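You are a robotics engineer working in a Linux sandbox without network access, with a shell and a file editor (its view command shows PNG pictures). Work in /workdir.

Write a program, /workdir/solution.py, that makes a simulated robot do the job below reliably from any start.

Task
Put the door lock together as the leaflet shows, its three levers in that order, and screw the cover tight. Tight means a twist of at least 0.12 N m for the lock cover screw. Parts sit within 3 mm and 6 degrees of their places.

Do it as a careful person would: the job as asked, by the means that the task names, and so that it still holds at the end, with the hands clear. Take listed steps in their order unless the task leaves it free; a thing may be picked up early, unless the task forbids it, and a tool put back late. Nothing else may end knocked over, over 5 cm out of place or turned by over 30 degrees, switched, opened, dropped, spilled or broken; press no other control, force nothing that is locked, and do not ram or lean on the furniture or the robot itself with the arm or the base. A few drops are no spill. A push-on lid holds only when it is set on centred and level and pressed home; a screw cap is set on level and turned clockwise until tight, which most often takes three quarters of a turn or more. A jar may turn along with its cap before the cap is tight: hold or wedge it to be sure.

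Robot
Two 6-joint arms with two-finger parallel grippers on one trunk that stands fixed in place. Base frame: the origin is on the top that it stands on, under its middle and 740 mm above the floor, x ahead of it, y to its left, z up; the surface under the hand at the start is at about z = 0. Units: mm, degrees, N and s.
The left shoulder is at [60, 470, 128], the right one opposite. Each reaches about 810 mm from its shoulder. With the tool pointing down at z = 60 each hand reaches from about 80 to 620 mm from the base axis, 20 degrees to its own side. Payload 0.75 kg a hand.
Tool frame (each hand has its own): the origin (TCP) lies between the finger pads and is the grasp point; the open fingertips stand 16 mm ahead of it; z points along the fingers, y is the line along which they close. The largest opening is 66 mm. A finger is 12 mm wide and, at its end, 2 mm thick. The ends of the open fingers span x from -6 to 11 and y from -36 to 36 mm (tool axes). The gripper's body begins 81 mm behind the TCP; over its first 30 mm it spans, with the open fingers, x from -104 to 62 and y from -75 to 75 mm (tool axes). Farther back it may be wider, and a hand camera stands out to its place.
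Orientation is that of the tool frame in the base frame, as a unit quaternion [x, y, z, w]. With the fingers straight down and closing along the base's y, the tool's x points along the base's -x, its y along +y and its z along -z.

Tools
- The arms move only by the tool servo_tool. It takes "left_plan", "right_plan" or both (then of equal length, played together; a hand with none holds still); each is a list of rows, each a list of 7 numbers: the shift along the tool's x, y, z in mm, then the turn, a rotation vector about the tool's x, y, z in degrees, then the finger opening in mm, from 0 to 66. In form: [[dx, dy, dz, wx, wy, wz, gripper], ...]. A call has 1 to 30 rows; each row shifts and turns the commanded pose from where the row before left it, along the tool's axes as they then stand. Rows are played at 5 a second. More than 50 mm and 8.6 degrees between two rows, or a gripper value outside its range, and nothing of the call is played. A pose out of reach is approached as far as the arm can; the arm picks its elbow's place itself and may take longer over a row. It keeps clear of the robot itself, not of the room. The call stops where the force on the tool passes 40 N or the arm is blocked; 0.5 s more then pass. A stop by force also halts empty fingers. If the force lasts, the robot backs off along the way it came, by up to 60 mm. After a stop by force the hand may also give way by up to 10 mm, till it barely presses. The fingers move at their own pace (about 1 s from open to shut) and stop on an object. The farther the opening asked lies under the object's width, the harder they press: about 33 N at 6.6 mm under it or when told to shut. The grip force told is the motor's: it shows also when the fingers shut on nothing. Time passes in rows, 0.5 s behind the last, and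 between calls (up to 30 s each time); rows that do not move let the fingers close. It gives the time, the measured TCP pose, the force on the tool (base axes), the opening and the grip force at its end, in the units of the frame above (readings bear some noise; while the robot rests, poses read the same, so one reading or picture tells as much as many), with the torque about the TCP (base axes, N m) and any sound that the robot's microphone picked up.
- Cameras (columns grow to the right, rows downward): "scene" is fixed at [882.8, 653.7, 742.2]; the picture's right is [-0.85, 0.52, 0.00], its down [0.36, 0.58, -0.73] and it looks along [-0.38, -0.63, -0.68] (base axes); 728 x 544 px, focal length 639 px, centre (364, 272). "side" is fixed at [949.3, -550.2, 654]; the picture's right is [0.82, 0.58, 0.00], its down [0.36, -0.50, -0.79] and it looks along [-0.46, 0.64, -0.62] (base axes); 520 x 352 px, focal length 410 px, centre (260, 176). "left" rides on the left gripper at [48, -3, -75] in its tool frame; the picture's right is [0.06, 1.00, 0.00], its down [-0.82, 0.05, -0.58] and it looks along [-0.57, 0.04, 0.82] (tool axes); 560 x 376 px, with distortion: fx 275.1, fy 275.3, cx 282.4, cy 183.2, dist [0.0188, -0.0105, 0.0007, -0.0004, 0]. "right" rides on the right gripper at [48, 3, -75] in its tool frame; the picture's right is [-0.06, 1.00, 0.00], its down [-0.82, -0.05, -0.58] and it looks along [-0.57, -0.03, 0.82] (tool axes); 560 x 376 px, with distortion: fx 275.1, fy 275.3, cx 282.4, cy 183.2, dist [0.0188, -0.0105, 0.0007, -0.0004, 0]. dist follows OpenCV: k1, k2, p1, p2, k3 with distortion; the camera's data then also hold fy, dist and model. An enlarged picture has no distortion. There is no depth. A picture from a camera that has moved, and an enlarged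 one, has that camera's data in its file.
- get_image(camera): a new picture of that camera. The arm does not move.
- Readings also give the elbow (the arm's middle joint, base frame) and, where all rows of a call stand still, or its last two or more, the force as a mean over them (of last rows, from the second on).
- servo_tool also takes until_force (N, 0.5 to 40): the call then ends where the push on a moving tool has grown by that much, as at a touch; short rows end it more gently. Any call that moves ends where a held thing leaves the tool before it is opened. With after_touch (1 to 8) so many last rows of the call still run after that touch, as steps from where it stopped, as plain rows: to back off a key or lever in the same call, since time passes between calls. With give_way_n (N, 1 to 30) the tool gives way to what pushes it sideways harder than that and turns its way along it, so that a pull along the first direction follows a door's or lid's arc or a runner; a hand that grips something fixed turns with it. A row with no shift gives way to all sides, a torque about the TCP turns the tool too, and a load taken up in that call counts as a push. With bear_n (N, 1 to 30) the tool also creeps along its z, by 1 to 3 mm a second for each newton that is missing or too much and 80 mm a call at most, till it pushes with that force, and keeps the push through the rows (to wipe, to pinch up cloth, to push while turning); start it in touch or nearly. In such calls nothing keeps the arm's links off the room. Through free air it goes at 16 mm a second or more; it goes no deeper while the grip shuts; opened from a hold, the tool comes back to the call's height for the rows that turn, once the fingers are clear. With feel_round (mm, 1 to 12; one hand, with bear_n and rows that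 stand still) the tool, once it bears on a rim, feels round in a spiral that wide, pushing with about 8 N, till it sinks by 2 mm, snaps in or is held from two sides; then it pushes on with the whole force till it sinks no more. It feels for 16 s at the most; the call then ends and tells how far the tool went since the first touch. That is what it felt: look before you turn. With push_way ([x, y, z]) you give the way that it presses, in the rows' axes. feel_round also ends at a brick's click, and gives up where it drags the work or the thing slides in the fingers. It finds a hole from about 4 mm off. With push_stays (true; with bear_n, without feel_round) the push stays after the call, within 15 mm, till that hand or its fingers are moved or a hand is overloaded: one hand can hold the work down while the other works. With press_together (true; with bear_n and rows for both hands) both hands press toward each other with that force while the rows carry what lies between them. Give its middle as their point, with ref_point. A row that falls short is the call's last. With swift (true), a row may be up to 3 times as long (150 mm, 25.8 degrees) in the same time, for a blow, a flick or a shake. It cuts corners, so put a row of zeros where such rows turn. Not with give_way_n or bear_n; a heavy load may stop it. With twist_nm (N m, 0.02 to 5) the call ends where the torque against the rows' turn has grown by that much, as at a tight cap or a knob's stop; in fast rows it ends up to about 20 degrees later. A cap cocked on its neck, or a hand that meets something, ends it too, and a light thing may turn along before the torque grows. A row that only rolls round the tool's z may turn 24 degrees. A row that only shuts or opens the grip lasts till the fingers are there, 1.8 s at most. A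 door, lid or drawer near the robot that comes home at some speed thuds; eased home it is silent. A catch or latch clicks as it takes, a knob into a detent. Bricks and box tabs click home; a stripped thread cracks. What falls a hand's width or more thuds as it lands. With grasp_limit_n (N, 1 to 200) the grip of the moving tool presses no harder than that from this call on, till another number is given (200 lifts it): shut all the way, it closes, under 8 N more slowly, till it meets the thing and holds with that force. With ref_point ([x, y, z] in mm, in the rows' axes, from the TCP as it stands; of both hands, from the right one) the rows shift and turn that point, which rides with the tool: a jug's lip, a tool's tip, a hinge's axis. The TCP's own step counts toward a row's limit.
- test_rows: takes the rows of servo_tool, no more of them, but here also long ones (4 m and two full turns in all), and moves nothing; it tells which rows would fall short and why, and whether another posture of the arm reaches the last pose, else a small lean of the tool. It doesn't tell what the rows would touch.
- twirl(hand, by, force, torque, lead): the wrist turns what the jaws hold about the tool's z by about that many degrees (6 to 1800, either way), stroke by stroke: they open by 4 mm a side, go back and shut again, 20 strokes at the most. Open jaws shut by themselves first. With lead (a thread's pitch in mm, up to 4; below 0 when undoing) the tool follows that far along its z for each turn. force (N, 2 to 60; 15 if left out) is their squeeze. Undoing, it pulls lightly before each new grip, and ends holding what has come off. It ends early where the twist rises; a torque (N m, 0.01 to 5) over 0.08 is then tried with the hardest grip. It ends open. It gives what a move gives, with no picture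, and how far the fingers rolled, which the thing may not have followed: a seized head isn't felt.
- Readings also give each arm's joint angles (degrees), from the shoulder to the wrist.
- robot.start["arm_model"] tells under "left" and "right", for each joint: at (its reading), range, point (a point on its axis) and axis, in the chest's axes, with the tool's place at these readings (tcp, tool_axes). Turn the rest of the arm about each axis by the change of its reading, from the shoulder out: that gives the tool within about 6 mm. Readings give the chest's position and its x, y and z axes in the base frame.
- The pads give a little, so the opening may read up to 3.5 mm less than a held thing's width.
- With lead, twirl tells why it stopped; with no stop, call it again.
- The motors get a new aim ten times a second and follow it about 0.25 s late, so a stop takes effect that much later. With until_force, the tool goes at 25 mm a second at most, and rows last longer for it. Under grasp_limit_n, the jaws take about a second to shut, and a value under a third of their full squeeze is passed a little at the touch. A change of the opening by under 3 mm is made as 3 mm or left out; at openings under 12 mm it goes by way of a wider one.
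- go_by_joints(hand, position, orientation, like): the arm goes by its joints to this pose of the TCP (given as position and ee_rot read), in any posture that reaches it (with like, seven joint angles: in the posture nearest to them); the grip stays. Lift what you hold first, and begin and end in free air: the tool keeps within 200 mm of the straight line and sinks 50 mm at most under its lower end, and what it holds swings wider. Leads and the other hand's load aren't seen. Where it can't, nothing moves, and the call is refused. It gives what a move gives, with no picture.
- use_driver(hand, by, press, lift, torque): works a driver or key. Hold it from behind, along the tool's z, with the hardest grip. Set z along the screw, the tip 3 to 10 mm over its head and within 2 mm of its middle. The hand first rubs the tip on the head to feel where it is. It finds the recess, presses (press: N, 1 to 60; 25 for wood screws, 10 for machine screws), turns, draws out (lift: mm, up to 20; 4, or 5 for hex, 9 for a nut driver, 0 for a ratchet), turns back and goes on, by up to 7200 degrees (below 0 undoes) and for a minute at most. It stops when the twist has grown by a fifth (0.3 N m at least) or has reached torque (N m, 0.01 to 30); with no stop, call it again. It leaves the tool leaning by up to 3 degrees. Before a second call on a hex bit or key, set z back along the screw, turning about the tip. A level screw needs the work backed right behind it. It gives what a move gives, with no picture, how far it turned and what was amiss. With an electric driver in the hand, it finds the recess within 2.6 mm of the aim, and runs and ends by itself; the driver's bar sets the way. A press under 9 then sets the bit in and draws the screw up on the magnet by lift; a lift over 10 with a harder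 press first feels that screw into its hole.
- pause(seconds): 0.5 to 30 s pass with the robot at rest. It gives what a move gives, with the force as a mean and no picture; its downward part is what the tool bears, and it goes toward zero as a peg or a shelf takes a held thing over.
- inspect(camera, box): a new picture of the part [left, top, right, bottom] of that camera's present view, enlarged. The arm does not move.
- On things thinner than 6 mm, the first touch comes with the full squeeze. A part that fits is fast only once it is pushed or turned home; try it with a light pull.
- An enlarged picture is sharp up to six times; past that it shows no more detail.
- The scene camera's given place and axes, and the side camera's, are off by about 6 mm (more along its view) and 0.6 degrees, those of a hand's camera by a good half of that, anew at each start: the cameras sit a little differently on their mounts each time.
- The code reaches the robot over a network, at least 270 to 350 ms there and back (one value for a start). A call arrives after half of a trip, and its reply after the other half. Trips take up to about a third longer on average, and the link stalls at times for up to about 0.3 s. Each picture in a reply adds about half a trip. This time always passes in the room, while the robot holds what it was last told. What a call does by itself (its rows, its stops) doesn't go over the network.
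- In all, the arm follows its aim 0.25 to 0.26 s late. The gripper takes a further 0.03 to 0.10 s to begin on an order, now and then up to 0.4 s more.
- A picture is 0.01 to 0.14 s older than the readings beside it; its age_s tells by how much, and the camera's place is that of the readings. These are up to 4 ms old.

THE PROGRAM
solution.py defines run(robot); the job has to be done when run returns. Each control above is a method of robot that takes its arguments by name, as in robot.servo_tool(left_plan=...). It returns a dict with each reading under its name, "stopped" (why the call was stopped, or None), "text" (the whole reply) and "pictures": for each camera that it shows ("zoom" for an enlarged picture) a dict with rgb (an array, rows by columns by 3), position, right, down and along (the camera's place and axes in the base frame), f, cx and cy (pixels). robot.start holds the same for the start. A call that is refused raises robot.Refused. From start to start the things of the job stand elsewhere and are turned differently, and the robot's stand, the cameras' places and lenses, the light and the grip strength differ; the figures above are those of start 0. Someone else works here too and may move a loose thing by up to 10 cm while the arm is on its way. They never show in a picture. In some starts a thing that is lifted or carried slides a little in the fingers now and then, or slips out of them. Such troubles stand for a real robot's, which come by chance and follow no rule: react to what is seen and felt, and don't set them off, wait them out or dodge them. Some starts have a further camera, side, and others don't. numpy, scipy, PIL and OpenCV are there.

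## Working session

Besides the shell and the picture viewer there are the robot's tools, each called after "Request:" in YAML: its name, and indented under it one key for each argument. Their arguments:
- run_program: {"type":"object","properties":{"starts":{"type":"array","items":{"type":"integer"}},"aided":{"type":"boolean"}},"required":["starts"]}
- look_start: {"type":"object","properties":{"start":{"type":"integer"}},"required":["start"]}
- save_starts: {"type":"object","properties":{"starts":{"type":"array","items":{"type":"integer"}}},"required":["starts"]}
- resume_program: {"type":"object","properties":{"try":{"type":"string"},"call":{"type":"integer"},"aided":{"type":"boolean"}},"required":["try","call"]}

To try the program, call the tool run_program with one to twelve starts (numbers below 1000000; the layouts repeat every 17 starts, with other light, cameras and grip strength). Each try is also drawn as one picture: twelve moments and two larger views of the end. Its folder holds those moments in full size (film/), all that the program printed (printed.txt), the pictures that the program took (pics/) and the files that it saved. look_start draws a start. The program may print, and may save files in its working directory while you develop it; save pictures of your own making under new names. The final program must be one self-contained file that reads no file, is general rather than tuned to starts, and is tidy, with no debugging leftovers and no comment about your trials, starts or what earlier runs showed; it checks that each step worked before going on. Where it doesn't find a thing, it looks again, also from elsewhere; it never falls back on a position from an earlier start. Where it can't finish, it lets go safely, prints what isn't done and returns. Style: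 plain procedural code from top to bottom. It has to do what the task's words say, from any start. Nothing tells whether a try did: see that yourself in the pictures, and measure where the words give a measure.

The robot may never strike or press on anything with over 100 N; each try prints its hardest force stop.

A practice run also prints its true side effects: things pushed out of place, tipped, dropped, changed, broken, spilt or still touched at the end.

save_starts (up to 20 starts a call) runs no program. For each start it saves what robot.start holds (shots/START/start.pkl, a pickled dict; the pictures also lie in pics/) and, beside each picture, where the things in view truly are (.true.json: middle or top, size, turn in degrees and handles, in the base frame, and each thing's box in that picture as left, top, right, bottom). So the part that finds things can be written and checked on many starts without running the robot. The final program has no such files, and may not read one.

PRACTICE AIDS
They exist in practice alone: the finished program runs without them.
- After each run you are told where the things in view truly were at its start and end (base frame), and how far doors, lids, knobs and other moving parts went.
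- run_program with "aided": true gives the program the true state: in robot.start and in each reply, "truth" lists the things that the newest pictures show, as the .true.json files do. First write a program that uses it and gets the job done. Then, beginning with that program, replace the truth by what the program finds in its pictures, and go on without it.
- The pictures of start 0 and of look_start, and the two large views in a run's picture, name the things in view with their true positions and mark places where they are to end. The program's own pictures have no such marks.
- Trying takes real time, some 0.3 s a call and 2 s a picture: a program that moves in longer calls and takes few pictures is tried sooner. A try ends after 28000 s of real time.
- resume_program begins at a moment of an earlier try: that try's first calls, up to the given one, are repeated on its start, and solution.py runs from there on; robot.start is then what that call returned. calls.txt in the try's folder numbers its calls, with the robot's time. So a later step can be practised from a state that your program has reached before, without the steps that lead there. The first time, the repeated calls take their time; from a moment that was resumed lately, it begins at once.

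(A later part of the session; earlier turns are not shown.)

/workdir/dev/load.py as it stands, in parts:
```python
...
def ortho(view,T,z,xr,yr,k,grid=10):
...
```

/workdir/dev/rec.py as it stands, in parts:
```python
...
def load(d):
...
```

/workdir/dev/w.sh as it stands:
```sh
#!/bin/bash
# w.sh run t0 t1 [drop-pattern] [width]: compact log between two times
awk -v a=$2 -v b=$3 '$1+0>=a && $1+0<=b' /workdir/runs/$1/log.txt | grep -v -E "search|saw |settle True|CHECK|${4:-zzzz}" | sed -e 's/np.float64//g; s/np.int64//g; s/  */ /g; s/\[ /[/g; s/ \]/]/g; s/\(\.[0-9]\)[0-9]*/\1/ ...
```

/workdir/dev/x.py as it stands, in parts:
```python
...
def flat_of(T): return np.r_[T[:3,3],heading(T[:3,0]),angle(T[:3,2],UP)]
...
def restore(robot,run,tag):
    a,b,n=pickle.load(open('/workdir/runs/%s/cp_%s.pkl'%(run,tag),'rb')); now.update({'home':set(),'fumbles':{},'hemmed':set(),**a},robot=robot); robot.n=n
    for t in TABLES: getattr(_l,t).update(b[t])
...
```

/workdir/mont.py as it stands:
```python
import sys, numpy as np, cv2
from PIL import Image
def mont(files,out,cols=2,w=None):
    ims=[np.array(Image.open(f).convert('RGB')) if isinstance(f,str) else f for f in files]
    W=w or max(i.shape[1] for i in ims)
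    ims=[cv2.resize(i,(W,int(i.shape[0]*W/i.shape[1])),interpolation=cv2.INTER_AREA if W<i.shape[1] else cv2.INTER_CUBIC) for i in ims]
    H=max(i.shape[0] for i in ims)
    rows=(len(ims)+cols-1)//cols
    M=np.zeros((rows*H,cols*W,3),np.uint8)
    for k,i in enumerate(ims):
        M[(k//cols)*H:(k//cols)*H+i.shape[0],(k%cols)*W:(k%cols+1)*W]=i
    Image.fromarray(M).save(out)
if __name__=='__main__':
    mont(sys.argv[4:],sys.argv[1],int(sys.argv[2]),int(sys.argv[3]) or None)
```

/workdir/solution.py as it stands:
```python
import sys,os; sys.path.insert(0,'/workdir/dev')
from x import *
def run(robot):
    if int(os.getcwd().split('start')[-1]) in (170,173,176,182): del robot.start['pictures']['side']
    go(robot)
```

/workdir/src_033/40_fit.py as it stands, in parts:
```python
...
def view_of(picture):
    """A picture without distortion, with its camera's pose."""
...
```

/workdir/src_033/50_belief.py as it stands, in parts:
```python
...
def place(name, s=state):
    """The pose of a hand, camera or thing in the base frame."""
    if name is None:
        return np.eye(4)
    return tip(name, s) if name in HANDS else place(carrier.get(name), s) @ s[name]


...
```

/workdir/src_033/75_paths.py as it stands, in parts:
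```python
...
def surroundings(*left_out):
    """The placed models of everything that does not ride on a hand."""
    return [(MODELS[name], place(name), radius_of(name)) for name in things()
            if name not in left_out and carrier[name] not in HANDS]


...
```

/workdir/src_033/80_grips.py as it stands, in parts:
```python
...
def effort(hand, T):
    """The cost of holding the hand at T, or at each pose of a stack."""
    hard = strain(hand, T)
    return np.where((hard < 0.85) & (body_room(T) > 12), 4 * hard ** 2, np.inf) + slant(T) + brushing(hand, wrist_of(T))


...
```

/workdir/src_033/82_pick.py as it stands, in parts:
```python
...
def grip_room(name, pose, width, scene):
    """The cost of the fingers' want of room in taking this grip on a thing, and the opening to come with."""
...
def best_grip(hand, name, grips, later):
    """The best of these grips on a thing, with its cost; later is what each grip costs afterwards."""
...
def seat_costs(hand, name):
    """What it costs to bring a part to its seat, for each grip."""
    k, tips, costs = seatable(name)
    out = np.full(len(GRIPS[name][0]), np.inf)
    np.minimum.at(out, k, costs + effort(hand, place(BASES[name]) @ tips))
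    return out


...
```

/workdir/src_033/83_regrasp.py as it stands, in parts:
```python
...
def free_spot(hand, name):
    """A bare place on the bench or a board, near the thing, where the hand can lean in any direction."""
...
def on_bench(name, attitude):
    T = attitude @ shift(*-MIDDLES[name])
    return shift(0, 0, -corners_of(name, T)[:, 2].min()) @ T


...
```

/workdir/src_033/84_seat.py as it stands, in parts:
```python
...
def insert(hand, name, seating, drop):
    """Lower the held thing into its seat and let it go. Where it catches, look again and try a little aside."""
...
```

```bash
cd /workdir; dev/w.sh 034_start170 1500 1720 | grep -v "saw\|observe" | cut -c1-170 | head -90
```

```text
1500 drawn out 24.4
1500 DRIVE second screw twist 0.3 [(5, 1, -0.4, -2.1, 3.1), (-4, -1, 0, -1.7, 3.3), (-1, 0, -0.8, 1.3, 1.8), (6, -1, -1.2, -0.4, 2
1501 seat_plan driver cost 0.3 drop 0 lean 5
1508 #323 driver left True 
1508 #324 tool board left True 
1508 at seat driver [-0 -0.2 52.7 0 -0.3 -0.3] ('TRUE', [-4.6, -0.1, 52.1], 'tilt', 80)
1511 #325 driver left True 
1511 #326 tool board left True 
1511 at seat driver [0.9 1.2 38.8 0.8 -0.2 -0.2] ('TRUE', [-3.5, 0.7, 38.1], 'tilt', 80)
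1520 sink driver [0.5 -0 34.1 -0 -0.1 0] F [-0.3 1.3 1.2] ('TRUE', [-3.6, -0.3, 33.1], 'tilt', 80)
1521 sink driver [0.2 -0 28.6 -0 -0 0.1] F [0.2 1.1 2.3] ('TRUE', [-3.6, -0.3, 28.1], 'tilt', 80)
1522 sink driver [0.7 0.4 23.4 0 -0.1 -0.1] F [0.2 -0.1 2.3] ('TRUE', [-3.5, 0.7, 23.1], 'tilt', 80)
1524 sink driver [0.8 0 18.3 0.1 -0.1 0] F [0.8 -0.7 1.1] ('TRUE', [-3.6, -0.3, 17.1], 'tilt', 80)
1525 sink driver [0.6 0.7 13.7 0.1 -0.1 0] F [-0.8 -0.1 0.8] ('TRUE', [-3.5, 0.7, 13.1], 'tilt', 80)
1526 sink driver [0.4 0.2 10.9 0.1 -0.2 0] F [-0.1 0.7 9.5] ('TRUE', [-3.6, -0.3, 10.1], 'tilt', 80)
1528 sink driver [0.3 -0.3 10.7 0 -0.1 -0.1] F [-2. 0.3 12.4] ('TRUE', [-3.6, -0.3, 10.1], 'tilt', 80)
1529 sink driver [0.1 -1.7 10.3 -0.3 -0 -0] F [-0.6 0.5 14.4] ('TRUE', [-3.7, -1.3, 10.1], 'tilt', 80)
1530 sink driver [0.1 -2.2 10 -0.6 -0 -0.2] F [-0.3 1.3 13.5] ('TRUE', [-3.7, -1.3, 9.1], 'tilt', 80)
1531 sink driver [-0 -2.3 9.5 -0.7 -0 -0] F [0.4 1.2 13.5] ('TRUE', [-3.7, -1.3, 9.1], 'tilt', 80)
1533 sink driver [-0.1 -2.3 9.3 -0.8 -0 -0] F [2. 0.2 12.9] ('TRUE', [-3.7, -1.3, 9.1], 'tilt', 80)
1533 #327 driver left True 
1533 #328 tool board left True 
1533 at seat driver [0.2 0.4 8.6 1 -0.5 -0.1] ('TRUE', [-3.7, -1.3, 9.1], 'tilt', 80)
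1536 #329 driver left True 
1536 #330 tool board left True 
1536 at seat driver [1 -0.7 42.6 -0.3 -0.3 -0] ('TRUE', [-3.6, -0.3, 42.1], 'tilt', 80)
1545 sink driver [-0.2 0.5 33.2 0.1 0.2 -0] F [-0.1 0.2 0.5] ('TRUE', [-3.5, 0.7, 33.1], 'tilt', 80)
1547 sink driver [0 0.4 28.1 0.2 0.1 0] F [1. -0.8 0.5] ('TRUE', [-3.5, 0.7, 28.1], 'tilt', 80)
1548 sink driver [0 0.6 23.3 0.2 0.1 0] F [1.4 -0.9 1.3] ('TRUE', [-3.5, 0.7, 23.1], 'tilt', 80)
1549 sink driver [0.5 0.2 19.3 0 -0 0] F [0.9 -0.3 1.4] ('TRUE', [-3.5, 0.7, 19.1], 'tilt', 80)
1551 sink driver [0.2 0.2 14.5 0.1 -0 -0.1] F [0.9 -0.2 0.7] ('TRUE', [-3.5, 0.7, 14.1], 'tilt', 80)
1552 sink driver [0 0.2 11.4 0 -0 -0.1] F [-0.4 1.1 5.7] ('TRUE', [-3.5, 0.7, 11.1], 'tilt', 80)
1553 sink driver [-0.4 -0.8 11.1 -0.1 0.1 0.1] F [-2.7 -0.6 12.6] ('TRUE', [-3.6, -0.3, 11.1], 'tilt', 80)
1555 sink driver [-0.5 -1.4 10.8 -0.4 0.1 -0.2] F [-2.1 0.8 12.5] ('TRUE', [-3.6, -0.3, 11.1], 'tilt', 80)
1556 sink driver [-0.5 -2.2 10.8 -0.6 0.3 0] F [-0.5 0.5 14.8] ('TRUE', [-3.6, -0.3, 10.1], 'tilt', 80)
1557 sink driver [-0.5 -2.5 10.6 -0.8 0.3 0] F [2. -1.2 11.3] ('TRUE', [-3.6, -0.3, 10.1], 'tilt', 80)
1558 sink driver [-0.6 -2.4 10.5 -0.8 0.3 -0] F [3.7 -0.8 6.8] ('TRUE', [-3.6, -0.3, 10.1], 'tilt', 80)
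1558 #331 driver left True 
1558 #332 tool board left True 
1558 at seat driver [0.2 0.3 10 1 -0.2 0.2] ('TRUE', [-3.6, -0.3, 10.1], 'tilt', 80)
1562 #333 driver left True 
1562 #334 tool board left True 
1562 at seat driver [0.8 -0.9 43.7 -0.4 -0.1 0.2] ('TRUE', [-2.7, -1.4, 43.1], 'tilt', 80)
1571 sink driver [1.3 0.3 32 0.1 -0.1 0.2] F [1.2 -0.2 0.7] ('TRUE', [-2.6, -0.4, 32.1], 'tilt', 80)
1572 sink driver [1 0.4 27.1 0 0 0.3] F [0.3 -0.4 1.5] ('TRUE', [-2.6, -0.4, 27.1], 'tilt', 80)
1573 sink driver [0.9 0.4 22.7 0.1 0 0.4] F [0.6 -0.6 1.4] ('TRUE', [-2.6, -0.4, 22.1], 'tilt', 80)
1575 sink driver [0.5 0.1 18.4 0 0.1 0.3] F [0.7 -0.9 1.5] ('TRUE', [-2.6, -0.4, 18.1], 'tilt', 80)
1576 sink driver [0.2 0.3 14.2 0.1 0.1 0.2] F [0.3 -1.5 1.3] ('TRUE', [-3.6, -0.3, 14.1], 'tilt', 80)
1577 sink driver [0.2 -0.2 12.6 0 0.1 -0] F [-1.4 -0.8 11.5] ('TRUE', [-3.6, -0.3, 12.1], 'tilt', 80)
1578 sink driver [0.1 -0.8 12.3 -0.2 0.1 -0] F [-2.4 -0.7 11.9] ('TRUE', [-3.7, -1.3, 12.1], 'tilt', 80)
1580 sink driver [0 -1.3 12 -0.3 0.1 -0.5] F [-1. -0.7 11.5] ('TRUE', [-3.7, -1.3, 12.1], 'tilt', 80)
1581 sink driver [-0.3 -2.1 11.8 -0.7 0.4 -0.4] F [0.4 -2.6 10.2] ('TRUE', [-3.7, -1.3, 11.1], 'tilt', 79)
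1582 sink driver [-0.2 -2.2 11.6 -0.8 0.4 -0.2] F [3.1 -4.2 11.9] ('TRUE', [-3.7, -1.3, 11.1], 'tilt', 79)
1583 sink driver [3.2 3.1 10.5 -0.2 0.1 -0.1] F [4.8 -3.2 -0.4] ('TRUE', [-4.9, 0.7, 10.1], 'tilt', 80)
1585 sink driver [3.4 2 8.2 0.1 -0 -0.1] F [-5.3 2. 4.2] ('TRUE', [-5, -0.3, 8.1], 'tilt', 80)
1586 sink driver [3.1 0.6 7.5 -0 -0 -0.1] F [-2.5 1.3 10.5] ('TRUE', [-5.1, -1.2, 7.1], 'tilt', 80)
1587 sink driver [2.8 0.2 6.7 -0.2 -0 0] F [-3.2 1.7 11.9] ('TRUE', [-5.1, -1.2, 7.1], 'tilt', 80)
1589 sink driver [3. -0.1 5.6 -0.2 -0.1 -0.5] F [-3.7 1.6 10.] ('TRUE', [-5.1, -1.2, 6.1], 'tilt', 80)
1590 sink driver [2.9 -0.3 5.3 -0.2 -0.1 -0.1] F [-2.9 2.7 13.4] ('TRUE', [-5.1, -1.2, 5.1], 'tilt', 80)
1591 sink driver [3 -0.5 4.9 -0.3 -0.1 0] F [-4.8 3. 15.2] ('TRUE', [-5.1, -1.2, 5.1], 'tilt', 80)
1592 sink driver [2.9 -0.5 4.7 -0.3 -0.1 0.1] F [-4.2 3.6 15.1] ('TRUE', [-5.1, -1.2, 5.1], 'tilt', 80)
1594 sink driver [2.8 -0.5 4.5 -0.3 -0.1 0.3] F [-5.9 3.8 18.5] ('TRUE', [-5.1, -1.2, 5.1], 'tilt', 80)
1595 sink driver [2.6 -0.6 4.3 -0.4 -0.1 0.3] F [-4.7 4. 15.8] ('TRUE', [-5.1, -1.2, 4.1], 'tilt', 80)
1595 #335 driver left True 
1595 #336 tool board left True 
1595 at seat driver [-0.2 1.5 4.6 4 -0.5 0] ('TRUE', [-5.1, -1.2, 4.1], 'tilt', 80)
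1599 #337 driver left True 
1599 #338 tool board left True 
1599 at seat driver [0.9 -0.6 42.5 -0 -0.3 0.6] ('TRUE', [-4, -0.4, 42.1], 'tilt', 80)
1608 sink driver [-0.3 1.3 32.8 0.2 -0.3 0.1] F [0.3 0.4 0.6] ('TRUE', [-4.8, 1.7, 32.1], 'tilt', 80)
1609 sink driver [-0.3 1.3 28.4 0.1 -0.3 0.1] F [0. 0.1 1.] ('TRUE', [-4.8, 1.7, 28.1], 'tilt', 80)
1610 sink driver [-0.2 1.5 24.6 0.1 -0.2 0] F [1.4 0.7 0.6] ('TRUE', [-4.8, 1.7, 24.1], 'tilt', 80)
1612 sink driver [-0.2 0.8 20 0.2 -0.3 0] F [-0.3 -0.1 0.4] ('TRUE', [-4.9, 0.7, 19.1], 'tilt', 80)
1613 sink driver [-1.3 1.3 15.1 0.4 -0.1 -0.3] F [0.6 1.2 0.9] ('TRUE', [-3.5, 0.7, 15.1], 'tilt', 80)
1614 sink driver [-1.2 0.7 10.1 0.2 -0 0] F [0.1 -0.4 1.7] ('TRUE', [-3.6, -0.3, 10.1], 'tilt', 80)
1615 sink driver [-1.2 -0.7 8.6 -0.1 -0 0] F [-0.4 0.3 11.1] ('TRUE', [-3.7, -1.3, 8.1], 'tilt', 80)
1617 sink driver [-1.2 -0.9 8.3 -0.2 -0 -0.1] F [-0.1 0.6 7.9] ('TRUE', [-3.7, -1.3, 8.1], 'tilt', 80)
1618 sink driver [-1.4 -1.1 8.1 -0.3 0 -0.1] F [-0.8 1. 12.] ('TRUE', [-3.7, -1.3, 8.1], 'tilt', 80)
1619 sink driver [-1.8 -1.6 7.6 -0.6 0 -0.1] F [0.8 0.4 11.3] ('TRUE', [-3.7, -1.3, 7.1], 'tilt', 80)
1621 sink driver [-1.1 0.3 7.9 -0.8 0.3 -0] F [5.9 -0.9 0.8] ('TRUE', [-4, -0.4, 7.1], 'tilt', 80)
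1622 sink driver [-0.9 0.6 7.5 -0.9 0.1 0.2] F [1.3 0.7 9.5] ('TRUE', [-4, -0.4, 7.1], 'tilt', 80)
1622 #339 driver left True 
1622 #340 tool board left True 
1622 at seat driver [-0.4 -0.5 7.7 -0.4 -0 0.1] ('TRUE', [-4, -0.4, 7.1], 'tilt', 80)
1625 #341 driver left True 
1625 #342 tool board left True 
1625 at seat driver [-0.5 -0.2 42.4 -0.2 0.1 0.1] ('TRUE', [-5, -0.3, 41.1], 'tilt', 80)
1640 sink driver [0.4 -0.6 31.5 0.4 -0.1 -0.1] F [0.3 -0.1 1.1] ('TRUE', [-4.2, -1.4, 31.1], 'tilt', 80)
1641 sink driver [0.4 -0.8 26.8 0.4 -0 -0.1] F [-0.2 -0.4 1.2] ('TRUE', [-4, -0.4, 26.1], 'tilt', 80)
1642 sink driver [0.1 -0.9 22.2 0.3 0 -0.1] F [0.5 0.4 2.1] ('TRUE', [-4, -0.4, 22.1], 'tilt', 80)
```

```bash
cd /workdir; dev/w.sh 029_start5 1250 1720 | grep -v "saw\|observe" | grep -A40 "DRIVE second" | cut -c1-170 | head -50; diff <(grep -n "driver" src_029/80_grips.py) <(grep -n "driver" src/80_grips.py); grep -n -A14 "def set_aside" src_029/90_run.py; cat dev/tr.py dev/calls.py
```

```text
1310 DRIVE second screw twist 0.3 [(6, 0, 0.6, 1, 3.4), (2, 1, 1, 0.3, -0.2), (2, 5, 0.6, 0.4, -1.1), (-1, 10, 0.6, 0.3, -1.4), (0
1312 seat_plan driver cost 0 drop 0 lean 2
1315 #357 driver left True 
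1315 #358 tool board left True 
1315 at seat driver [1.1 -2.2 52.7 -0.8 -0.2 -0.1] ('TRUE', [-2.7, -2.1, 51], 'tilt', 83)
1317 #359 driver left True 
1317 #360 tool board left True 
1317 at seat driver [-1.5 -0.2 39.4 0.2 0.3 0] ('TRUE', [-5, -0.5, 38], 'tilt', 83)
1325 sink driver [0.6 -0 32.7 0.1 -0.1 -0.3] F [0.5 0.1 0.7] ('TRUE', [-3, -0.2, 32], 'tilt', 83)
1326 sink driver [0 0 28.1 0.1 -0 0.4] F [0.9 -0.8 0.2] ('TRUE', [-4, -0.3, 27], 'tilt', 83)
1327 sink driver [-0 -0.2 22.8 0.1 0.1 -0.1] F [0.6 -0.1 0.3] ('TRUE', [-4, -0.3, 22], 'tilt', 83)
1329 sink driver [0.6 0 18.2 0.2 0 -0.2] F [0.1 0.4 1.9] ('TRUE', [-3, -0.2, 17], 'tilt', 83)
1330 sink driver [0.3 -0.7 15.3 -0.1 -0.1 0.2] F [0.6 -0.2 0.8] ('TRUE', [-2.8, -1.2, 14], 'tilt', 83)
1331 sink driver [-0.1 -0.3 11.2 -0.1 0.1 0] F [0. 0.8 0.3] ('TRUE', [-4, -0.3, 10], 'tilt', 83)
1333 sink driver [0.5 -0.6 7.5 -0 -0 0] F [-0.4 0.7 0.4] ('TRUE', [-2.8, -1.2, 7], 'tilt', 83)
1334 sink driver [0.1 -0.7 2.9 -0 0 0.1] F [1.1 -0.8 0.4] ('TRUE', [-3.8, -1.3, 2], 'tilt', 83)
1335 sink driver [0.1 -0.8 0.9 -0.1 0 -0.2] F [0.8 0.3 8.] ('TRUE', [-3.8, -1.3, 0], 'tilt', 83)
1336 sink driver [0.1 -0.9 0.9 -0.1 -0 0.1] F [-1.4 -0.5 11.1] ('TRUE', [-3.8, -1.3, 0], 'tilt', 83)
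1338 sink driver [0 -0.9 0.9 -0.1 0 -0.1] F [-0.6 0.5 11.1] ('TRUE', [-3.8, -1.3, 0], 'tilt', 83)
1338 #361 driver left True 
1338 #362 tool board left True 
1338 at seat driver [-0.2 -1.1 1.1 -0 0.1 -0.2] ('TRUE', [-3.8, -1.3, 0], 'tilt', 83)
1345 #363 tool board left True 
1345 #364 driver left True 
1345 REVIEW driver True [-0 -1.7 0.6 -2.4 -0.3 -0.1]
1345 ==== 12 putting the driver back real 2540
1353 ==== END None real 2544 cpu 160
3c3
< 43:         "driver": shift(60, 75, 9.5) @ rz(90)}
---
> 43:         "driver": shift(59, 75, 9.5) @ rz(12) @ ry(4) @ rz(78)}
118:def set_aside(hand, name):
119-    """Put the driver into its block, and anything else down on a free spot in any way that the hand can."""
120-    if name == "driver" and seat_plan(hand, name, SEATS[name][None])[0] < np.inf:
121-        now["witnesses"].discard(other_hand(hand))
122-        insert(hand, name, SEATS[name], 0)
123-        return review(hand, name)
124-    spot = free_spot(hand, name)
125-    T = put_plan(hand, name, spot, np.zeros(len(GRIPS[name][0])))[1]
126-    if T is None:
127-        T = spot @ on_bench(name, frame(place(name)[:3, :3]))
128-        T = shift(0, 0, max(2 - apply(T @ inv(state[name]), gripper(width_of(hand))["corners"])[:, 2].min(), 0)) @ T
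129-    put_down(hand, name, T)
130-
131-
132-def withdraw():
"""tr.py RUN t0 t1 word : true poses of a thing over time, also relative to the case."""
import sys; sys.path.insert(0,'/workdir/dev')
import pickle,numpy as np
np.set_printoptions(precision=1,suppress=True)
f=open('/workdir/runs/%s/log.pkl'%sys.argv[1],'rb'); t0,t1=float(sys.argv[2]),float(sys.argv[3]); last={}; case=None; n=-1
while True:
    try: name,k,r,tag=pickle.load(f); n+=1
    except Exception: break
    tr=r.get('truth',[]); t=r.get('time_s',None)
    if t is not None: now=t
    for x in tr:
        if x['name']=='rim lock case': case=x
    if not t0<=now<=t1: continue
    out=[]
    for x in tr:
        if any(w in x['name'] for w in sys.argv[4].split(',')):
            a=np.radians(case['yaw']); d=np.array(x['centre'],float)-np.r_[case['centre'][:2],0]
            out.append('%s %s y%d t%d rel %s'%(x['name'][-9:],[int(v) for v in x['centre']],x['yaw'],x['tilt'],np.array([d[0]*np.cos(a)+d[1]*np.sin(a),-d[0]*np.sin(a)+d[1]*np.cos(a)])))
    out=' | '.join(out)
    if out and out!=last.get(0): print(n,'%.0f'%now,out); last[0]=out
"""calls.py RUN t0 t1 hand: readings of each call."""
import sys,pickle,numpy as np
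np.set_printoptions(precision=1,suppress=True)
f=open('/workdir/runs/%s/log.pkl'%sys.argv[1],'rb'); t0,t1=float(sys.argv[2]),float(sys.argv[3]); h=sys.argv[4]; n=-1
while True:
    try: name,k,r,tag=pickle.load(f); n+=1
    except Exception: break
    t=r.get('time_s')
    if t is not None and t0<=t<=t1 and h+'_position' in r:
        p=k.get(h+'_plan',[])
        print(n,t,name[:5],len(p),p and p[-1][-1],r[h+'_position'],'F',r[h+'_contact_force'],'w',r[h+'_gripper_width'],r[h+'_grasp_force'],r.get('stopped') or '')
```

```bash
cd /workdir; for s in 029_start5 029_start9 029_start10 029_start12 029_start14 029_start16 028_start2 028_start3; do echo "## $s"; grep -E "at seat driver|REVIEW driver|driver.*False|!!.*driver|tool board.*False" runs/$s/log.txt | cut -c1-140 | tail -n 9;  done
```

```text
## 029_start5
1315.1   at seat driver [ 1.14 -2.2  52.71 -0.82 -0.28 -0.12] ('TRUE', [-2.7, -2.1, 51.0], 'tilt', 83)
1317.8   at seat driver [-1.57 -0.28 39.46  0.25  0.32  0.06] ('TRUE', [-5.0, -0.5, 38.0], 'tilt', 83)
1338.1   at seat driver [-0.27 -1.15  1.14 -0.03  0.1  -0.21] ('TRUE', [-3.8, -1.3, 0.0], 'tilt', 83)
1345.4 REVIEW driver True [-0.03 -1.74  0.64 -2.4  -0.39 -0.19]
## 029_start9
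1424.0   at seat driver [-0.73 -0.47 54.89 -2.63 -0.19  0.16] ('TRUE', [-4.0, 1.7, 54.0], 'tilt', 84)
1427.1   at seat driver [-0.08  2.25 37.98  0.6   0.1  -0.22] ('TRUE', [-3.0, 2.0, 37.0], 'tilt', 83)
1442.5   at seat driver [ 0.52 -0.62  0.51  0.49 -0.01 -0.05] ('TRUE', [-3.4, -0.2, 0.0], 'tilt', 83)
1450.0 REVIEW driver True [ 0.44  0.44 -0.42  1.76 -0.15  0.23]
## 029_start10
1632.5   at seat driver [-3.9   2.44 54.76 -1.01  0.01 -0.27] ('TRUE', [-8.0, 3.8, 54.0], 'tilt', 83)
1635.4   at seat driver [ 1.39 -0.36 38.05  0.07 -0.21  0.56] ('TRUE', [-2.6, -0.1, 37.0], 'tilt', 83)
1656.8   at seat driver [ 0.44 -0.52  0.78  0.52  0.13  0.31] ('TRUE', [-2.6, -0.1, 0.0], 'tilt', 83)
1664.3 REVIEW driver True [ 0.92  0.07 -0.33  1.9   0.2  -0.02]
## 029_start12
1372.9   at seat driver [-1.45 -2.29 53.97 -0.72  0.13  0.09] ('TRUE', [-6.4, -0.8, 53.0], 'tilt', 83)
1375.9   at seat driver [-0.82  0.48 38.82 -0.04 -0.27 -0.03] ('TRUE', [-5.3, 1.1, 38.0], 'tilt', 83)
1391.9   at seat driver [ 0.39 -0.76  0.86  0.17  0.05 -0.05] ('TRUE', [-4.3, 1.1, 0.0], 'tilt', 83)
1399.7 REVIEW driver True [ 0.56  0.01 -0.04  2.01  0.12 -0.12]
## 029_start14
1333.7   observe #320 tool board left False share 0.24 len 2184
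1336.3   observe #322 tool board left False share 0.26 len 2151
1347.2   observe #324 tool board left False share 0.32 len 1868
1554.9   observe #382 driver left False share 0.13 len 1154
1554.9 !! tighten_screws the driver is not where it was
1693.7   at seat driver [ 2.74  2.2  54.84  0.12 -0.66  0.01] ('TRUE', [-0.9, 1.2, 54.0], 'tilt', 83)
1696.8   at seat driver [ 1.42  0.09 38.02  0.63 -0.39 -0.16] ('TRUE', [-1.8, -0.9, 37.0], 'tilt', 83)
1712.9   at seat driver [-0.42 -1.34  0.14 -0.55  0.32 -0.55] ('TRUE', [-2.8, -0.9, 0.0], 'tilt', 83)
1720.8 REVIEW driver True [-0.34 -1.04 -0.45 -0.29  1.52 -0.15]
## 029_start16
1383.2   at seat driver [-2.51  1.92 53.89 -1.11 -0.26 -0.09] ('TRUE', [-6.1, 3.0, 53.0], 'tilt', 84)
1385.9   at seat driver [ 2.51  0.31 37.33  0.06 -0.18 -0.21] ('TRUE', [-1.4, 0.4, 36.0], 'tilt', 83)
1404.0   at seat driver [ 0.08 -0.44  0.56  0.69 -0.05 -0.3 ] ('TRUE', [-3.5, -0.3, 0.0], 'tilt', 83)
1411.5 REVIEW driver True [-1.07  0.11 -0.63  1.75  0.02 -0.37]
## 028_start2
2542.2   at seat driver [-3.42  3.23 49.62  1.04 -0.38 -0.12] ('TRUE', [-7.7, 1.9, 50.0], 'tilt', 83)
2544.7   at seat driver [ 0.07  0.54 41.15  0.01  0.12 -0.19] ('TRUE', [-3.6, 0.0, 41.0], 'tilt', 83)
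2560.4   at seat driver [ 0.15 -0.34  0.25 -0.44 -0.05 -0.04] ('TRUE', [-3.5, -1.0, 0.0], 'tilt', 83)
2567.9 REVIEW driver True [ 0.1   0.12 -0.68 -0.39  0.2  -0.51]
## 028_start3
1732.2   at seat driver [-8.35 -3.04 53.79 -0.78 -0.18  1.26] ('TRUE', [-12.2, -1.6, 53.0], 'tilt', 83)
1735.3   at seat driver [-1.78  1.04 38.19  0.27 -0.14  0.01] ('TRUE', [-6.4, 1.0, 37.0], 'tilt', 83)
1757.9   at seat driver [-0.53 -0.24  0.41  1.04  0.5   0.41] ('TRUE', [-4.2, -0.9, 0.0], 'tilt', 83)
1765.7 REVIEW driver True [-0.72  0.49 -1.15  1.87  0.49  0.01]
```

```bash
cd /workdir; sed -i 's|"driver": shift(59, 75, 9.5) @ rz(12) @ ry(4) @ rz(78)}|"driver": shift(60, 75, 9.5) @ rz(90)}|' src/80_grips.py; grep -n '"driver": shift' src/80_grips.py; dev/w.sh 034_start178 757 980 | grep -v "saw\|settle" | cut -c1-170 | head -90
```

```text
43:         "driver": shift(60, 75, 9.5) @ rz(90)}
757 #187 case left True 
757 #188 cover left True 
757 REVIEW cover True [-0. -0. 0. -0. 0. -0.]
757 ==== 9 fitting the first screw real 1093
761 #189 tool board left True 
761 #190 first screw left True 
761 best_grip left first screw inf
761 best_grip left first screw 5.8 w 9 24 lean 5 [-0. -1.6 11.5]
782 #191 first screw left True 
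785 #192 first screw left True 
791 grasp left [443.3 323.4 8.8] F [-0.7 0.7 6.] M [0 -0.1 -0] w 8 23 None
794 #193 first screw left True 
794 seat_plan first screw cost inf drop 0 lean 79
794 put_plan first screw cost 6.2 [422.9 505 1.7 -30. 56.]
794 PUT DOWN first screw [422.9 505 1.7 -30. 56.]
810 LOCATE first screw [420.8 505.1 1.5]
813 #194 tool board left True 
813 ENTER #195 first screw left [421.1 506.4 1.9 -30.7 75.4]
817 #196 first screw left True 
817 best_grip left first screw inf
817 best_grip left first screw 6.1 w 9 24 lean 7 [0.2 -1.6 11.5]
839 #197 first screw left True 
841 #198 first screw left True 
852 grasp left [412.8 499.1 0.3] F [-5. 2.5 9.4] M [0 0.1 -0] w 8.2 23 None
854 #199 first screw left True 
854 seat_plan first screw cost inf drop 0 lean 80
854 put_plan first screw cost 5.6 [420. 506.7 2.8 -2.4 76.]
854 PUT DOWN first screw [420. 506.7 2.8 -2.4 76.]
866 LOCATE first screw [419.3 506.2 2.2]
869 #200 tool board left True 
869 ENTER #201 first screw left [417.8 506.4 1.9 -5.3 75.7]
873 #202 first screw left True 
873 best_grip left first screw inf
873 best_grip left first screw 5.6 w 9 24 lean 12 [-0. -1.7 11.7]
894 #203 first screw left True 
896 #204 first screw left True 
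905 grasp left [412.5 494.9 0.1] F [-5.3 1.2 10.9] M [-0 0.2 -0] w 8.2 22.8 None
907 #205 first screw left True 
907 seat_plan first screw cost inf drop 0 lean 91
907 put_plan first screw cost 6.6 [418.5 505.6 1.7 20.6 56.]
907 PUT DOWN first screw [418.5 505.6 1.7 20.6 56.]
919 LOCATE first screw [418.2 504.4 2.5]
925 #206 tool board left True 
925 ENTER #207 first screw left [417.1 506.4 1.9 11.8 75.1]
929 #208 first screw left True 
929 best_grip left first screw inf
929 best_grip left first screw 5.6 w 9 24 lean 5 [-0. -1.6 11.5]
948 #209 first screw left True 
951 #210 first screw left True 
962 grasp left [420.9 494.6 2.9] F [-2.4 -0.4 2.2] M [0 0 0] w 8 23.1 None
965 #211 first screw left True 
965 seat_plan first screw cost inf drop 0 lean 80
965 put_plan first screw cost 5.4 [423.4 505.8 2.4 -30. 76.]
965 PUT DOWN first screw [423.4 505.8 2.4 -30. 76.]
977 LOCATE first screw [424.8 504.5 2.2]
```

```bash
cd /workdir; cat /tmp/t3.py | head -30; cat > /tmp/t4.py <<'E'
import os,sys; os.chdir('/tmp'); sys.path.insert(0,'/workdir/dev')
from x import *
class R: pass
restore(R(),'034_start178','9')
n='first screw'; h='left'
print('case',flat_of(place('case')),'leaflet',flat_of(place('leaflet')))
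sc=seat_costs(h,n); P,W,E=GRIPS[n]
print('finite',np.isfinite(sc).sum(),'min',sc.min())
lean=np.degrees(np.arccos(-P[:,2,2]))
for l in np.unique(lean.round()):
    m=lean.round()==l; print(l,np.unique(W[m]),sc[m].min())
spot=free_spot(h,n); print(spot[:3,3])
for yaw in range(0,360,30):
    state[n]=spot@rz(yaw)@on_bench(n,rx(76))
    e=effort(h,place(n)@P); c=e+sc+E; k=c.argmin()
    print(yaw,'%.2f'%c[k],lean[k].round(),W[k],grip_room(n,P[k],W[k],surroundings(n)),best_grip(h,n,GRIPS[n],sc)['cost'])
E
python /tmp/t4.py
```

```text
import sys; sys.path.insert(0,'/workdir/dev')
import x; from x import *
import load as L
x.log=lambda *a: print(*[np.round(v,2) if isinstance(v,(float,np.ndarray)) else v for v in a])
class R: pass
def chainplan(name,T,hand='right'):
    believe(name,T,(1,1,1,1,1,1)); now['home'].discard(name)
    for it in range(6):
        print('##',name,flat_of(place(name)).round(1)); t=time.time()
        spot=free_spot(hand,name); g,later=choose_grip(hand,name,spot)
        if g['cost']==np.inf: return
        believe(name,inv(g['pose']),(1,1,1,1,1,1),on=hand); now['reading'][hand+'_gripper_width']=g['width']-1.5
        c=seat_plan(hand,name,seatings(name))[0]
        d,P=put_plan(hand,name,spot,later) if c>TOLL else (np.inf,None)
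        print('   t %.1f'%(time.time()-t))
        if not d<c: return
        tilt=P[2,2]
        best=min(RESTS[name],key=lambda ar: angle(ar[0][2,:3],P[2,:3]))
        yaw=(P@inv(best[0]))[:3,:3]; mid=apply(P,MIDDLES[name])
        believe(name,shift(mid[0],mid[1],footing(name,best[1],spot)[0][2,3])@frame(yaw)@on_bench(name,best[1]),(1,1,1,1,1,1))
restore(R(),'029_start7','7')
for yaw in (0,60,134):
    chainplan('copper lever',shift(410,-430,0)@rz(yaw)@on_bench('copper lever',rx(180)))
case [393.71 124.02   0.36  97.36   0.01] leaflet [191.31 129.46  -0.    97.94   0.02]
finite 1728 min 4.423464058557475e-08
0.0 [9.] 4.423464058557475e-08
8.0 [9.] 0.007973515824181364
16.0 [9.] 0.06389394309719383
24.0 [9.] 0.21576022957673
32.0 [9.] 0.5115755931075383
40.0 [9.] 0.999360016052751
48.0 [9.] 1.7295452022694882
56.0 [9.] 2.791354894455136
64.0 [4.7 9. ] inf
72.0 [9.] inf
76.0 [ 4.7 15. ] inf
80.0 [9.] inf
88.0 [4.7 9. ] inf
96.0 [9.] inf
100.0 [4.7] inf
104.0 [9.] inf
112.0 [9.] inf
120.0 [9.] inf
125.0 [4.7] inf
140.0 [4.7] inf
155.0 [4.7] inf
[420. 500.   0.]
0 2.28 40.0 9.0 (inf, 66) inf
30 4.76 48.0 9.0 (inf, 66) inf
60 3.14 40.0 9.0 (inf, 66) 4.579031480638627
90 2.35 40.0 9.0 (np.float64(0.49415358196441067), 24) 2.648553059609638
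120 2.35 40.0 9.0 (np.float64(0.49415358196441067), 24) 2.648553059609638
150 2.28 40.0 9.0 (np.float64(0.4941535819644111), 24) 2.581015378784942
180 2.28 40.0 9.0 (np.float64(0.4941535819644111), 24) 2.581015378784942
210 2.28 40.0 9.0 (np.float64(0.4941535819644111), 24) 2.581015378784942
240 2.35 40.0 9.0 (np.float64(0.4941535819644111), 24) 2.642392497675136
270 4.37 56.0 9.0 (np.float64(0.6537780149071006), 24) 5.023452480430002
300 3.65 48.0 9.0 (inf, 66) inf
330 2.28 40.0 9.0 (inf, 66) inf
```

```bash
cd /workdir; python - <<'E'
import json,glob
seen={}
for f in glob.glob('shots/*/pics/*.true.json'):
    d=json.load(open(f)); d=d if isinstance(d,list) else d.get('things',d)
    s=int(f.split('/')[1])%17
    for t in d:
        if not any(w in t['name'] for w in ('lock','latch','spindle','dead','screwdriver')): seen[(s,t['name'])]=(t.get('centre'),t.get('size'))
for k in sorted(seen): print(k,seen[k])
E
python mont.py m1.png 3 520 shots/185/pics/000_scene.png shots/185/pics/000_side.png shots/178/pics/000_scene.png shots/171/pics/000_scene.png shots/183/pics/000_scene.png shots/178/pics/000_side.png
```

```text
(no output)
```

View /workdir/m1.png

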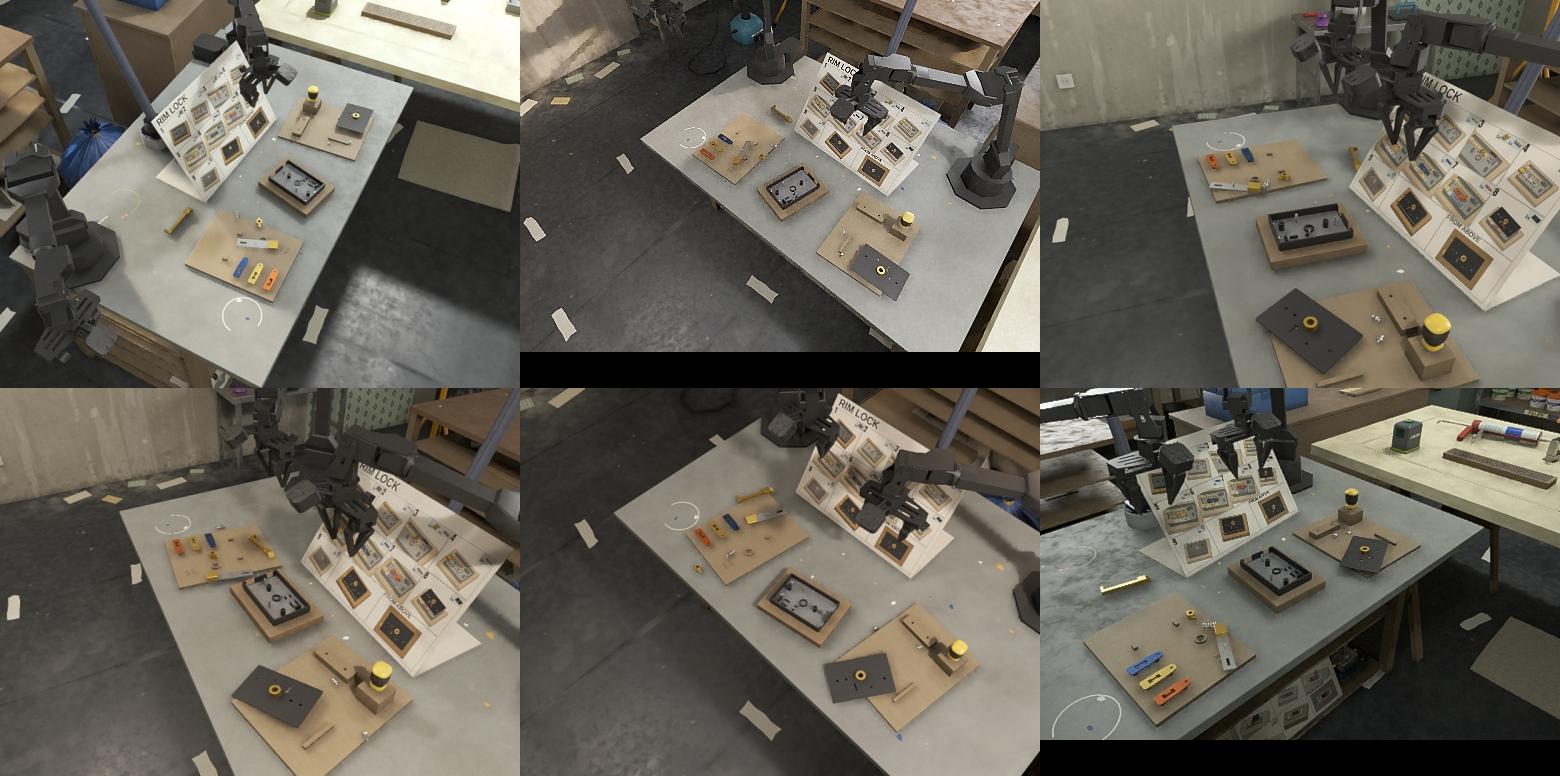

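```bash
cd /workdir; cat > /tmp/t5.py <<'E'
import os,sys; os.chdir('/tmp'); sys.path.insert(0,'/workdir/dev')
from x import *
ims=[]
for s in (185,178,171,183):
    st=pickle.load(open('/workdir/shots/%d/start.pkl'%s,'rb'))
    for c in ('scene','side'):
        v=view_of(st['pictures'][c])
        im=ortho(v,np.eye(4),0,(-100,900),(-900,900),.3,100); ims.append(im)
Image.fromarray(np.vstack([np.hstack(ims[:4]),np.hstack(ims[4:])])).save('/workdir/m1.png')
E
python /tmp/t5.py; grep -E "search|ENTER" runs/034_start185/log.txt | grep latch | head -30 | cut -c1-150;  grep -E "ENTER" runs/029_start15/log.txt | grep latch | head
```

```text
  21.5     search latch scene [ 475. -161.] 1 score 0.15 [ 474.71 -173.8    13.4   -62.62    9.93]
  21.5     search latch scene [ 444. -130.] 1 score 0.14 [ 419.19 -154.98   18.24    4.57   23.4 ]
  21.5     search latch scene [ 285. -195.] 1 score 0.18 [ 257.52 -208.6     1.48  -95.99    2.55]
  21.5     search latch scene [ 285. -245.] 1 score 0.43 [ 253.09 -269.62    4.65   89.54    5.18]
  21.5     search latch scene [ 285. -309.] 1 score 0.42 [ 252.65 -277.31    4.54   84.89    4.47]
  21.5     search latch scene [ 461. -186.] 1 score 0.15 [ 474.7  -173.87   13.44  -62.69    9.93]
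  21.5     search latch scene [ 285. -245.] 24 score 0.51 [ 253.18 -247.72   11.41  -94.06  177.37]
  21.5     search latch scene [ 285. -309.] 24 score 0.39 [ 255.49 -281.94   10.56   81.31   11.2 ]
  21.5     search latch scene [ 285. -195.] 24 score 0.25 [ 255.07 -214.77   11.97  -93.37  178.53]
  21.5     search latch side [ 455. -172.] 1 score 0.17 [ 437.28 -158.23   11.76  178.26    3.36]
  21.5     search latch side [ 450. -141.] 1 score 0.18 [ 437.57 -158.19   11.8   178.6     2.86]
  21.5     search latch side [ 506. -376.] 1 score 0.19 [ 515.39 -342.11   10.75   91.09   10.86]
  21.5     search latch side [ 433. -183.] 1 score 0.20 [ 436.93 -157.79   13.26  176.86    6.07]
  21.5     search latch side [ 475. -150.] 1 score 0.26 [ 488.72 -157.05   11.29    2.72    8.01]
  21.5     search latch side [ 483. -175.] 1 score 0.25 [ 488.86 -156.42   12.25    3.19    8.08]
  21.5     search latch side [ 475. -150.] 24 score 0.34 [ 508.39 -144.77   31.38   10.69  119.36]
  21.5     search latch side [ 483. -175.] 24 score 0.24 [ 503.7  -147.19   27.3   176.08  119.31]
  21.5     search latch side [ 433. -183.] 24 score 0.30 [ 426.04 -150.87   32.84 -169.21  161.46]
 151.8     search latch right [ 383. -464.] 1 score 0.00 [ 375.76 -447.06    0.03   23.93    0.09]
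 151.8     search latch right [ 422. -464.] 1 score 0.00 [ 454.9  -460.68    0.42 -144.29    0.58]
 151.8     search latch right [ 408. -433.] 1 score 0.04 [ 375.87 -421.41    2.63   91.98    2.52]
 151.8     search latch right [ 374. -430.] 1 score 0.06 [ 342.71 -422.78    7.35   91.51    0.98]
 151.8     search latch right [ 399. -400.] 1 score 0.22 [ 369.05 -372.94   11.89    1.72    5.59]
 151.8     search latch right [ 363. -397.] 1 score 0.27 [ 385.86 -371.17    9.73    1.83    3.77]
 151.8     search latch right [ 363. -397.] 24 score 0.39 [ 379.15 -367.63   17.46 -178.02   92.83]
 151.8     search latch right [ 399. -400.] 24 score 0.40 [ 401.99 -367.67   33.51    2.22   92.53]
 151.8     search latch right [ 374. -430.] 24 score 0.05 [ 361.53 -422.44   16.26   91.57  135.58]
 166.1     search latch right [ 419. -294.] 1 score 0.11 [ 425.43 -305.47   17.47   -1.9    13.43]
 166.1     search latch right [ 397. -263.] 1 score 0.06 [ 408.22 -244.66   11.19 -160.56    7.27]
 166.1     search latch right [ 374. -232.] 1 score 0.21 [ 341.26 -216.48   26.62   91.16   19.5 ]
 166.5 ENTER #23 latch side [ 247.03 -250.03   12.74  -93.73  176.53]
 271.9 ENTER #39 latch right [ 413.5  -461.15    0.62  -89.83    1.24]
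```

View /workdir/m1.png

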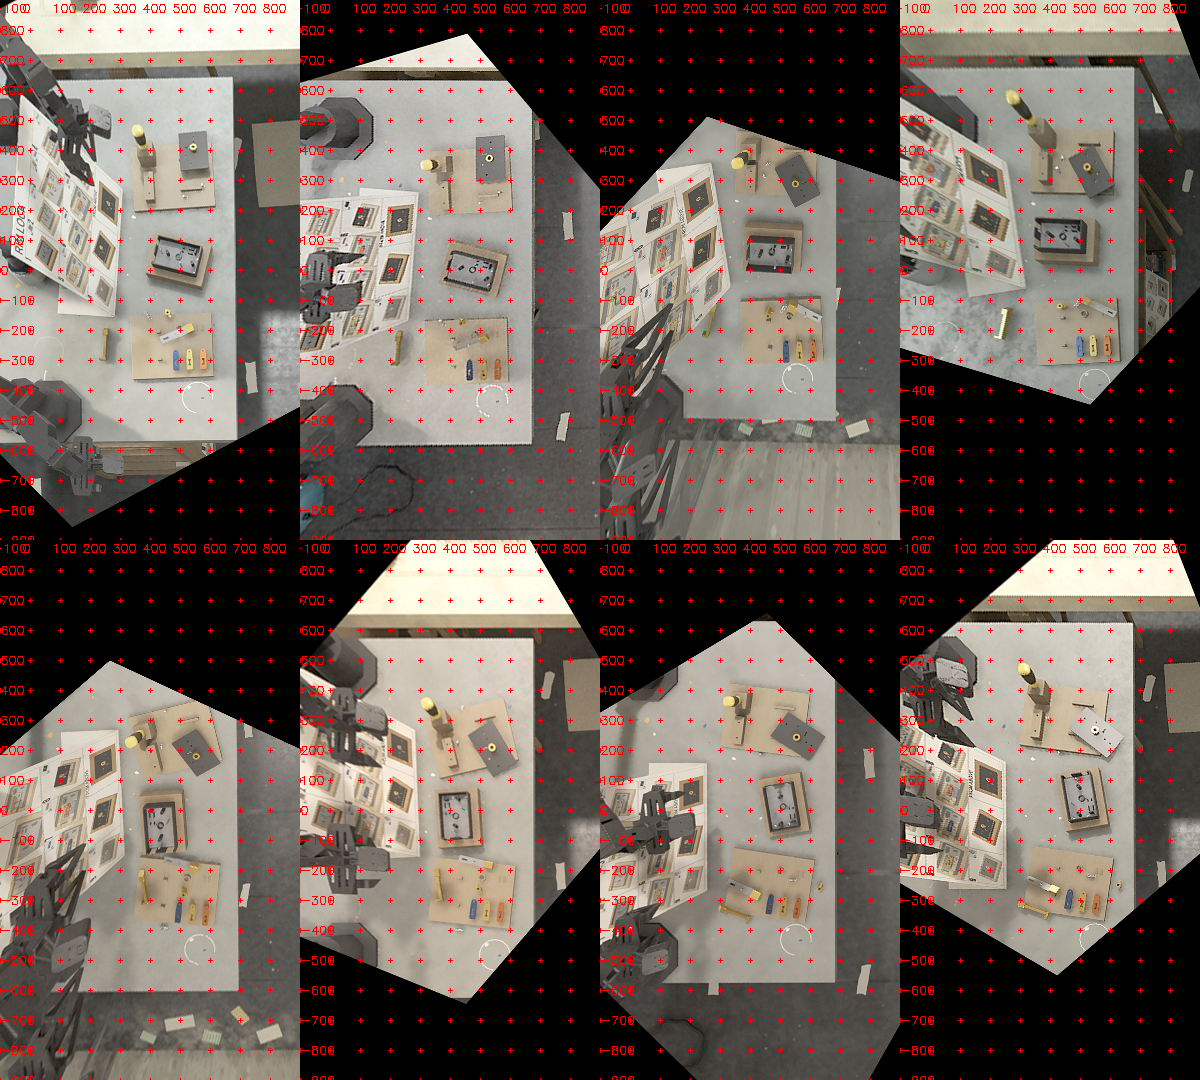

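```bash
cd /workdir; cat dev/moved.py; for s in 170 171 172 173 174 176 177 181 182 183; do echo "## $s"; python dev/tr.py 034_start$s 0 3000 leaflet | sed 's/ rel.*//' | awk '{k=$5 $6; if(k!=p) printf "%s %s %s%s %s | ", $1,$2,$4,$5,$7; p=k}'; echo; done
```

```text
"""moved.py RUN : when the leaflet and boards moved."""
import sys,pickle,glob,numpy as np
for d in sorted(glob.glob('/workdir/runs/%s*'%sys.argv[1])):
    f=open(d+'/log.pkl','rb'); last={}; seen={}; t=0; out=[]
    while True:
        try: name,k,r,tag=pickle.load(f)
        except Exception: break
        t=r.get('time_s',t)
        for x in r.get('truth',[]):
            if x['name'] in ('lock leaflet','lock parts board','lock cover board'):
                v=np.r_[x['centre'][:2],x['yaw']]; n=x['name'].split()[1][:4]
                if n in last and np.abs(v-last[n]).max()>=2: out.append('%s %d-%d %s'%(n,seen[n],t,(v-last[n]).astype(int).tolist())); last[n]=v
                last.setdefault(n,v); seen[n]=t
    print(d[-11:],' | '.join(out))
## 170
0 0 leaflet[179, 133] | 825 1242 leaflet[178, 133] | 831 1254 leaflet[176, 133] | 838 1268 leaflet[175, 133] | 844 1280 leaflet[174, 133] | 849 1291 leaflet[173, 133] | 
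## 171
0 0 leaflet[200, 133] | 102 167 leaflet[174, 133] | 104 170 leaflet[173, 133] | 401 612 leaflet[151, 133] | 404 616 leaflet[148, 133] | 409 623 leaflet[148, 133] | 411 626 leaflet[143, 133] | 413 629 leaflet[140, 133] | 415 632 leaflet[139, 133] | 727 1138 leaflet[138, 133] | 
## 172
0 0 leaflet[177, 133] | 685 1010 leaflet[155, 133] | 924 1365 leaflet[155, 133] | 935 1388 leaflet[154, 133] | 943 1403 leaflet[154, 133] | 979 1473 leaflet[153, 133] | 
## 173
0 0 leaflet[180, 133] | 
## 174
0 0 leaflet[171, 133] | 
## 176
0 0 leaflet[192, 133] | 485 721 leaflet[186, 133] | 487 724 leaflet[184, 133] | 671 1017 leaflet[183, 133] | 684 1042 leaflet[182, 133] | 704 1082 leaflet[179, 133] | 769 1207 leaflet[178, 133] | 833 1304 leaflet[177, 133] | 870 1365 leaflet[176, 133] | 892 1412 leaflet[175, 133] | 955 1521 leaflet[174, 133] | 956 1525 leaflet[174, 133] | 1005 1615 leaflet[173, 133] | 
## 177
0 0 leaflet[181, 133] | 761 1205 leaflet[176, 133] | 791 1257 leaflet[174, 133] | 829 1324 leaflet[173, 133] | 
## 181
0 0 leaflet[196, 133] | 426 644 leaflet[173, 133] | 428 646 leaflet[171, 133] | 654 966 leaflet[170, 133] | 674 1004 leaflet[170, 133] | 793 1173 leaflet[169, 133] | 825 1231 leaflet[168, 133] | 831 1243 leaflet[167, 133] | 844 1264 leaflet[165, 133] | 850 1276 leaflet[164, 133] | 855 1286 leaflet[164, 133] | 
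## 182
0 0 leaflet[179, 133] | 
## 183
0 0 leaflet[163, 133] | 642 957 leaflet[162, 133] | 656 984 leaflet[161, 133] | 
```

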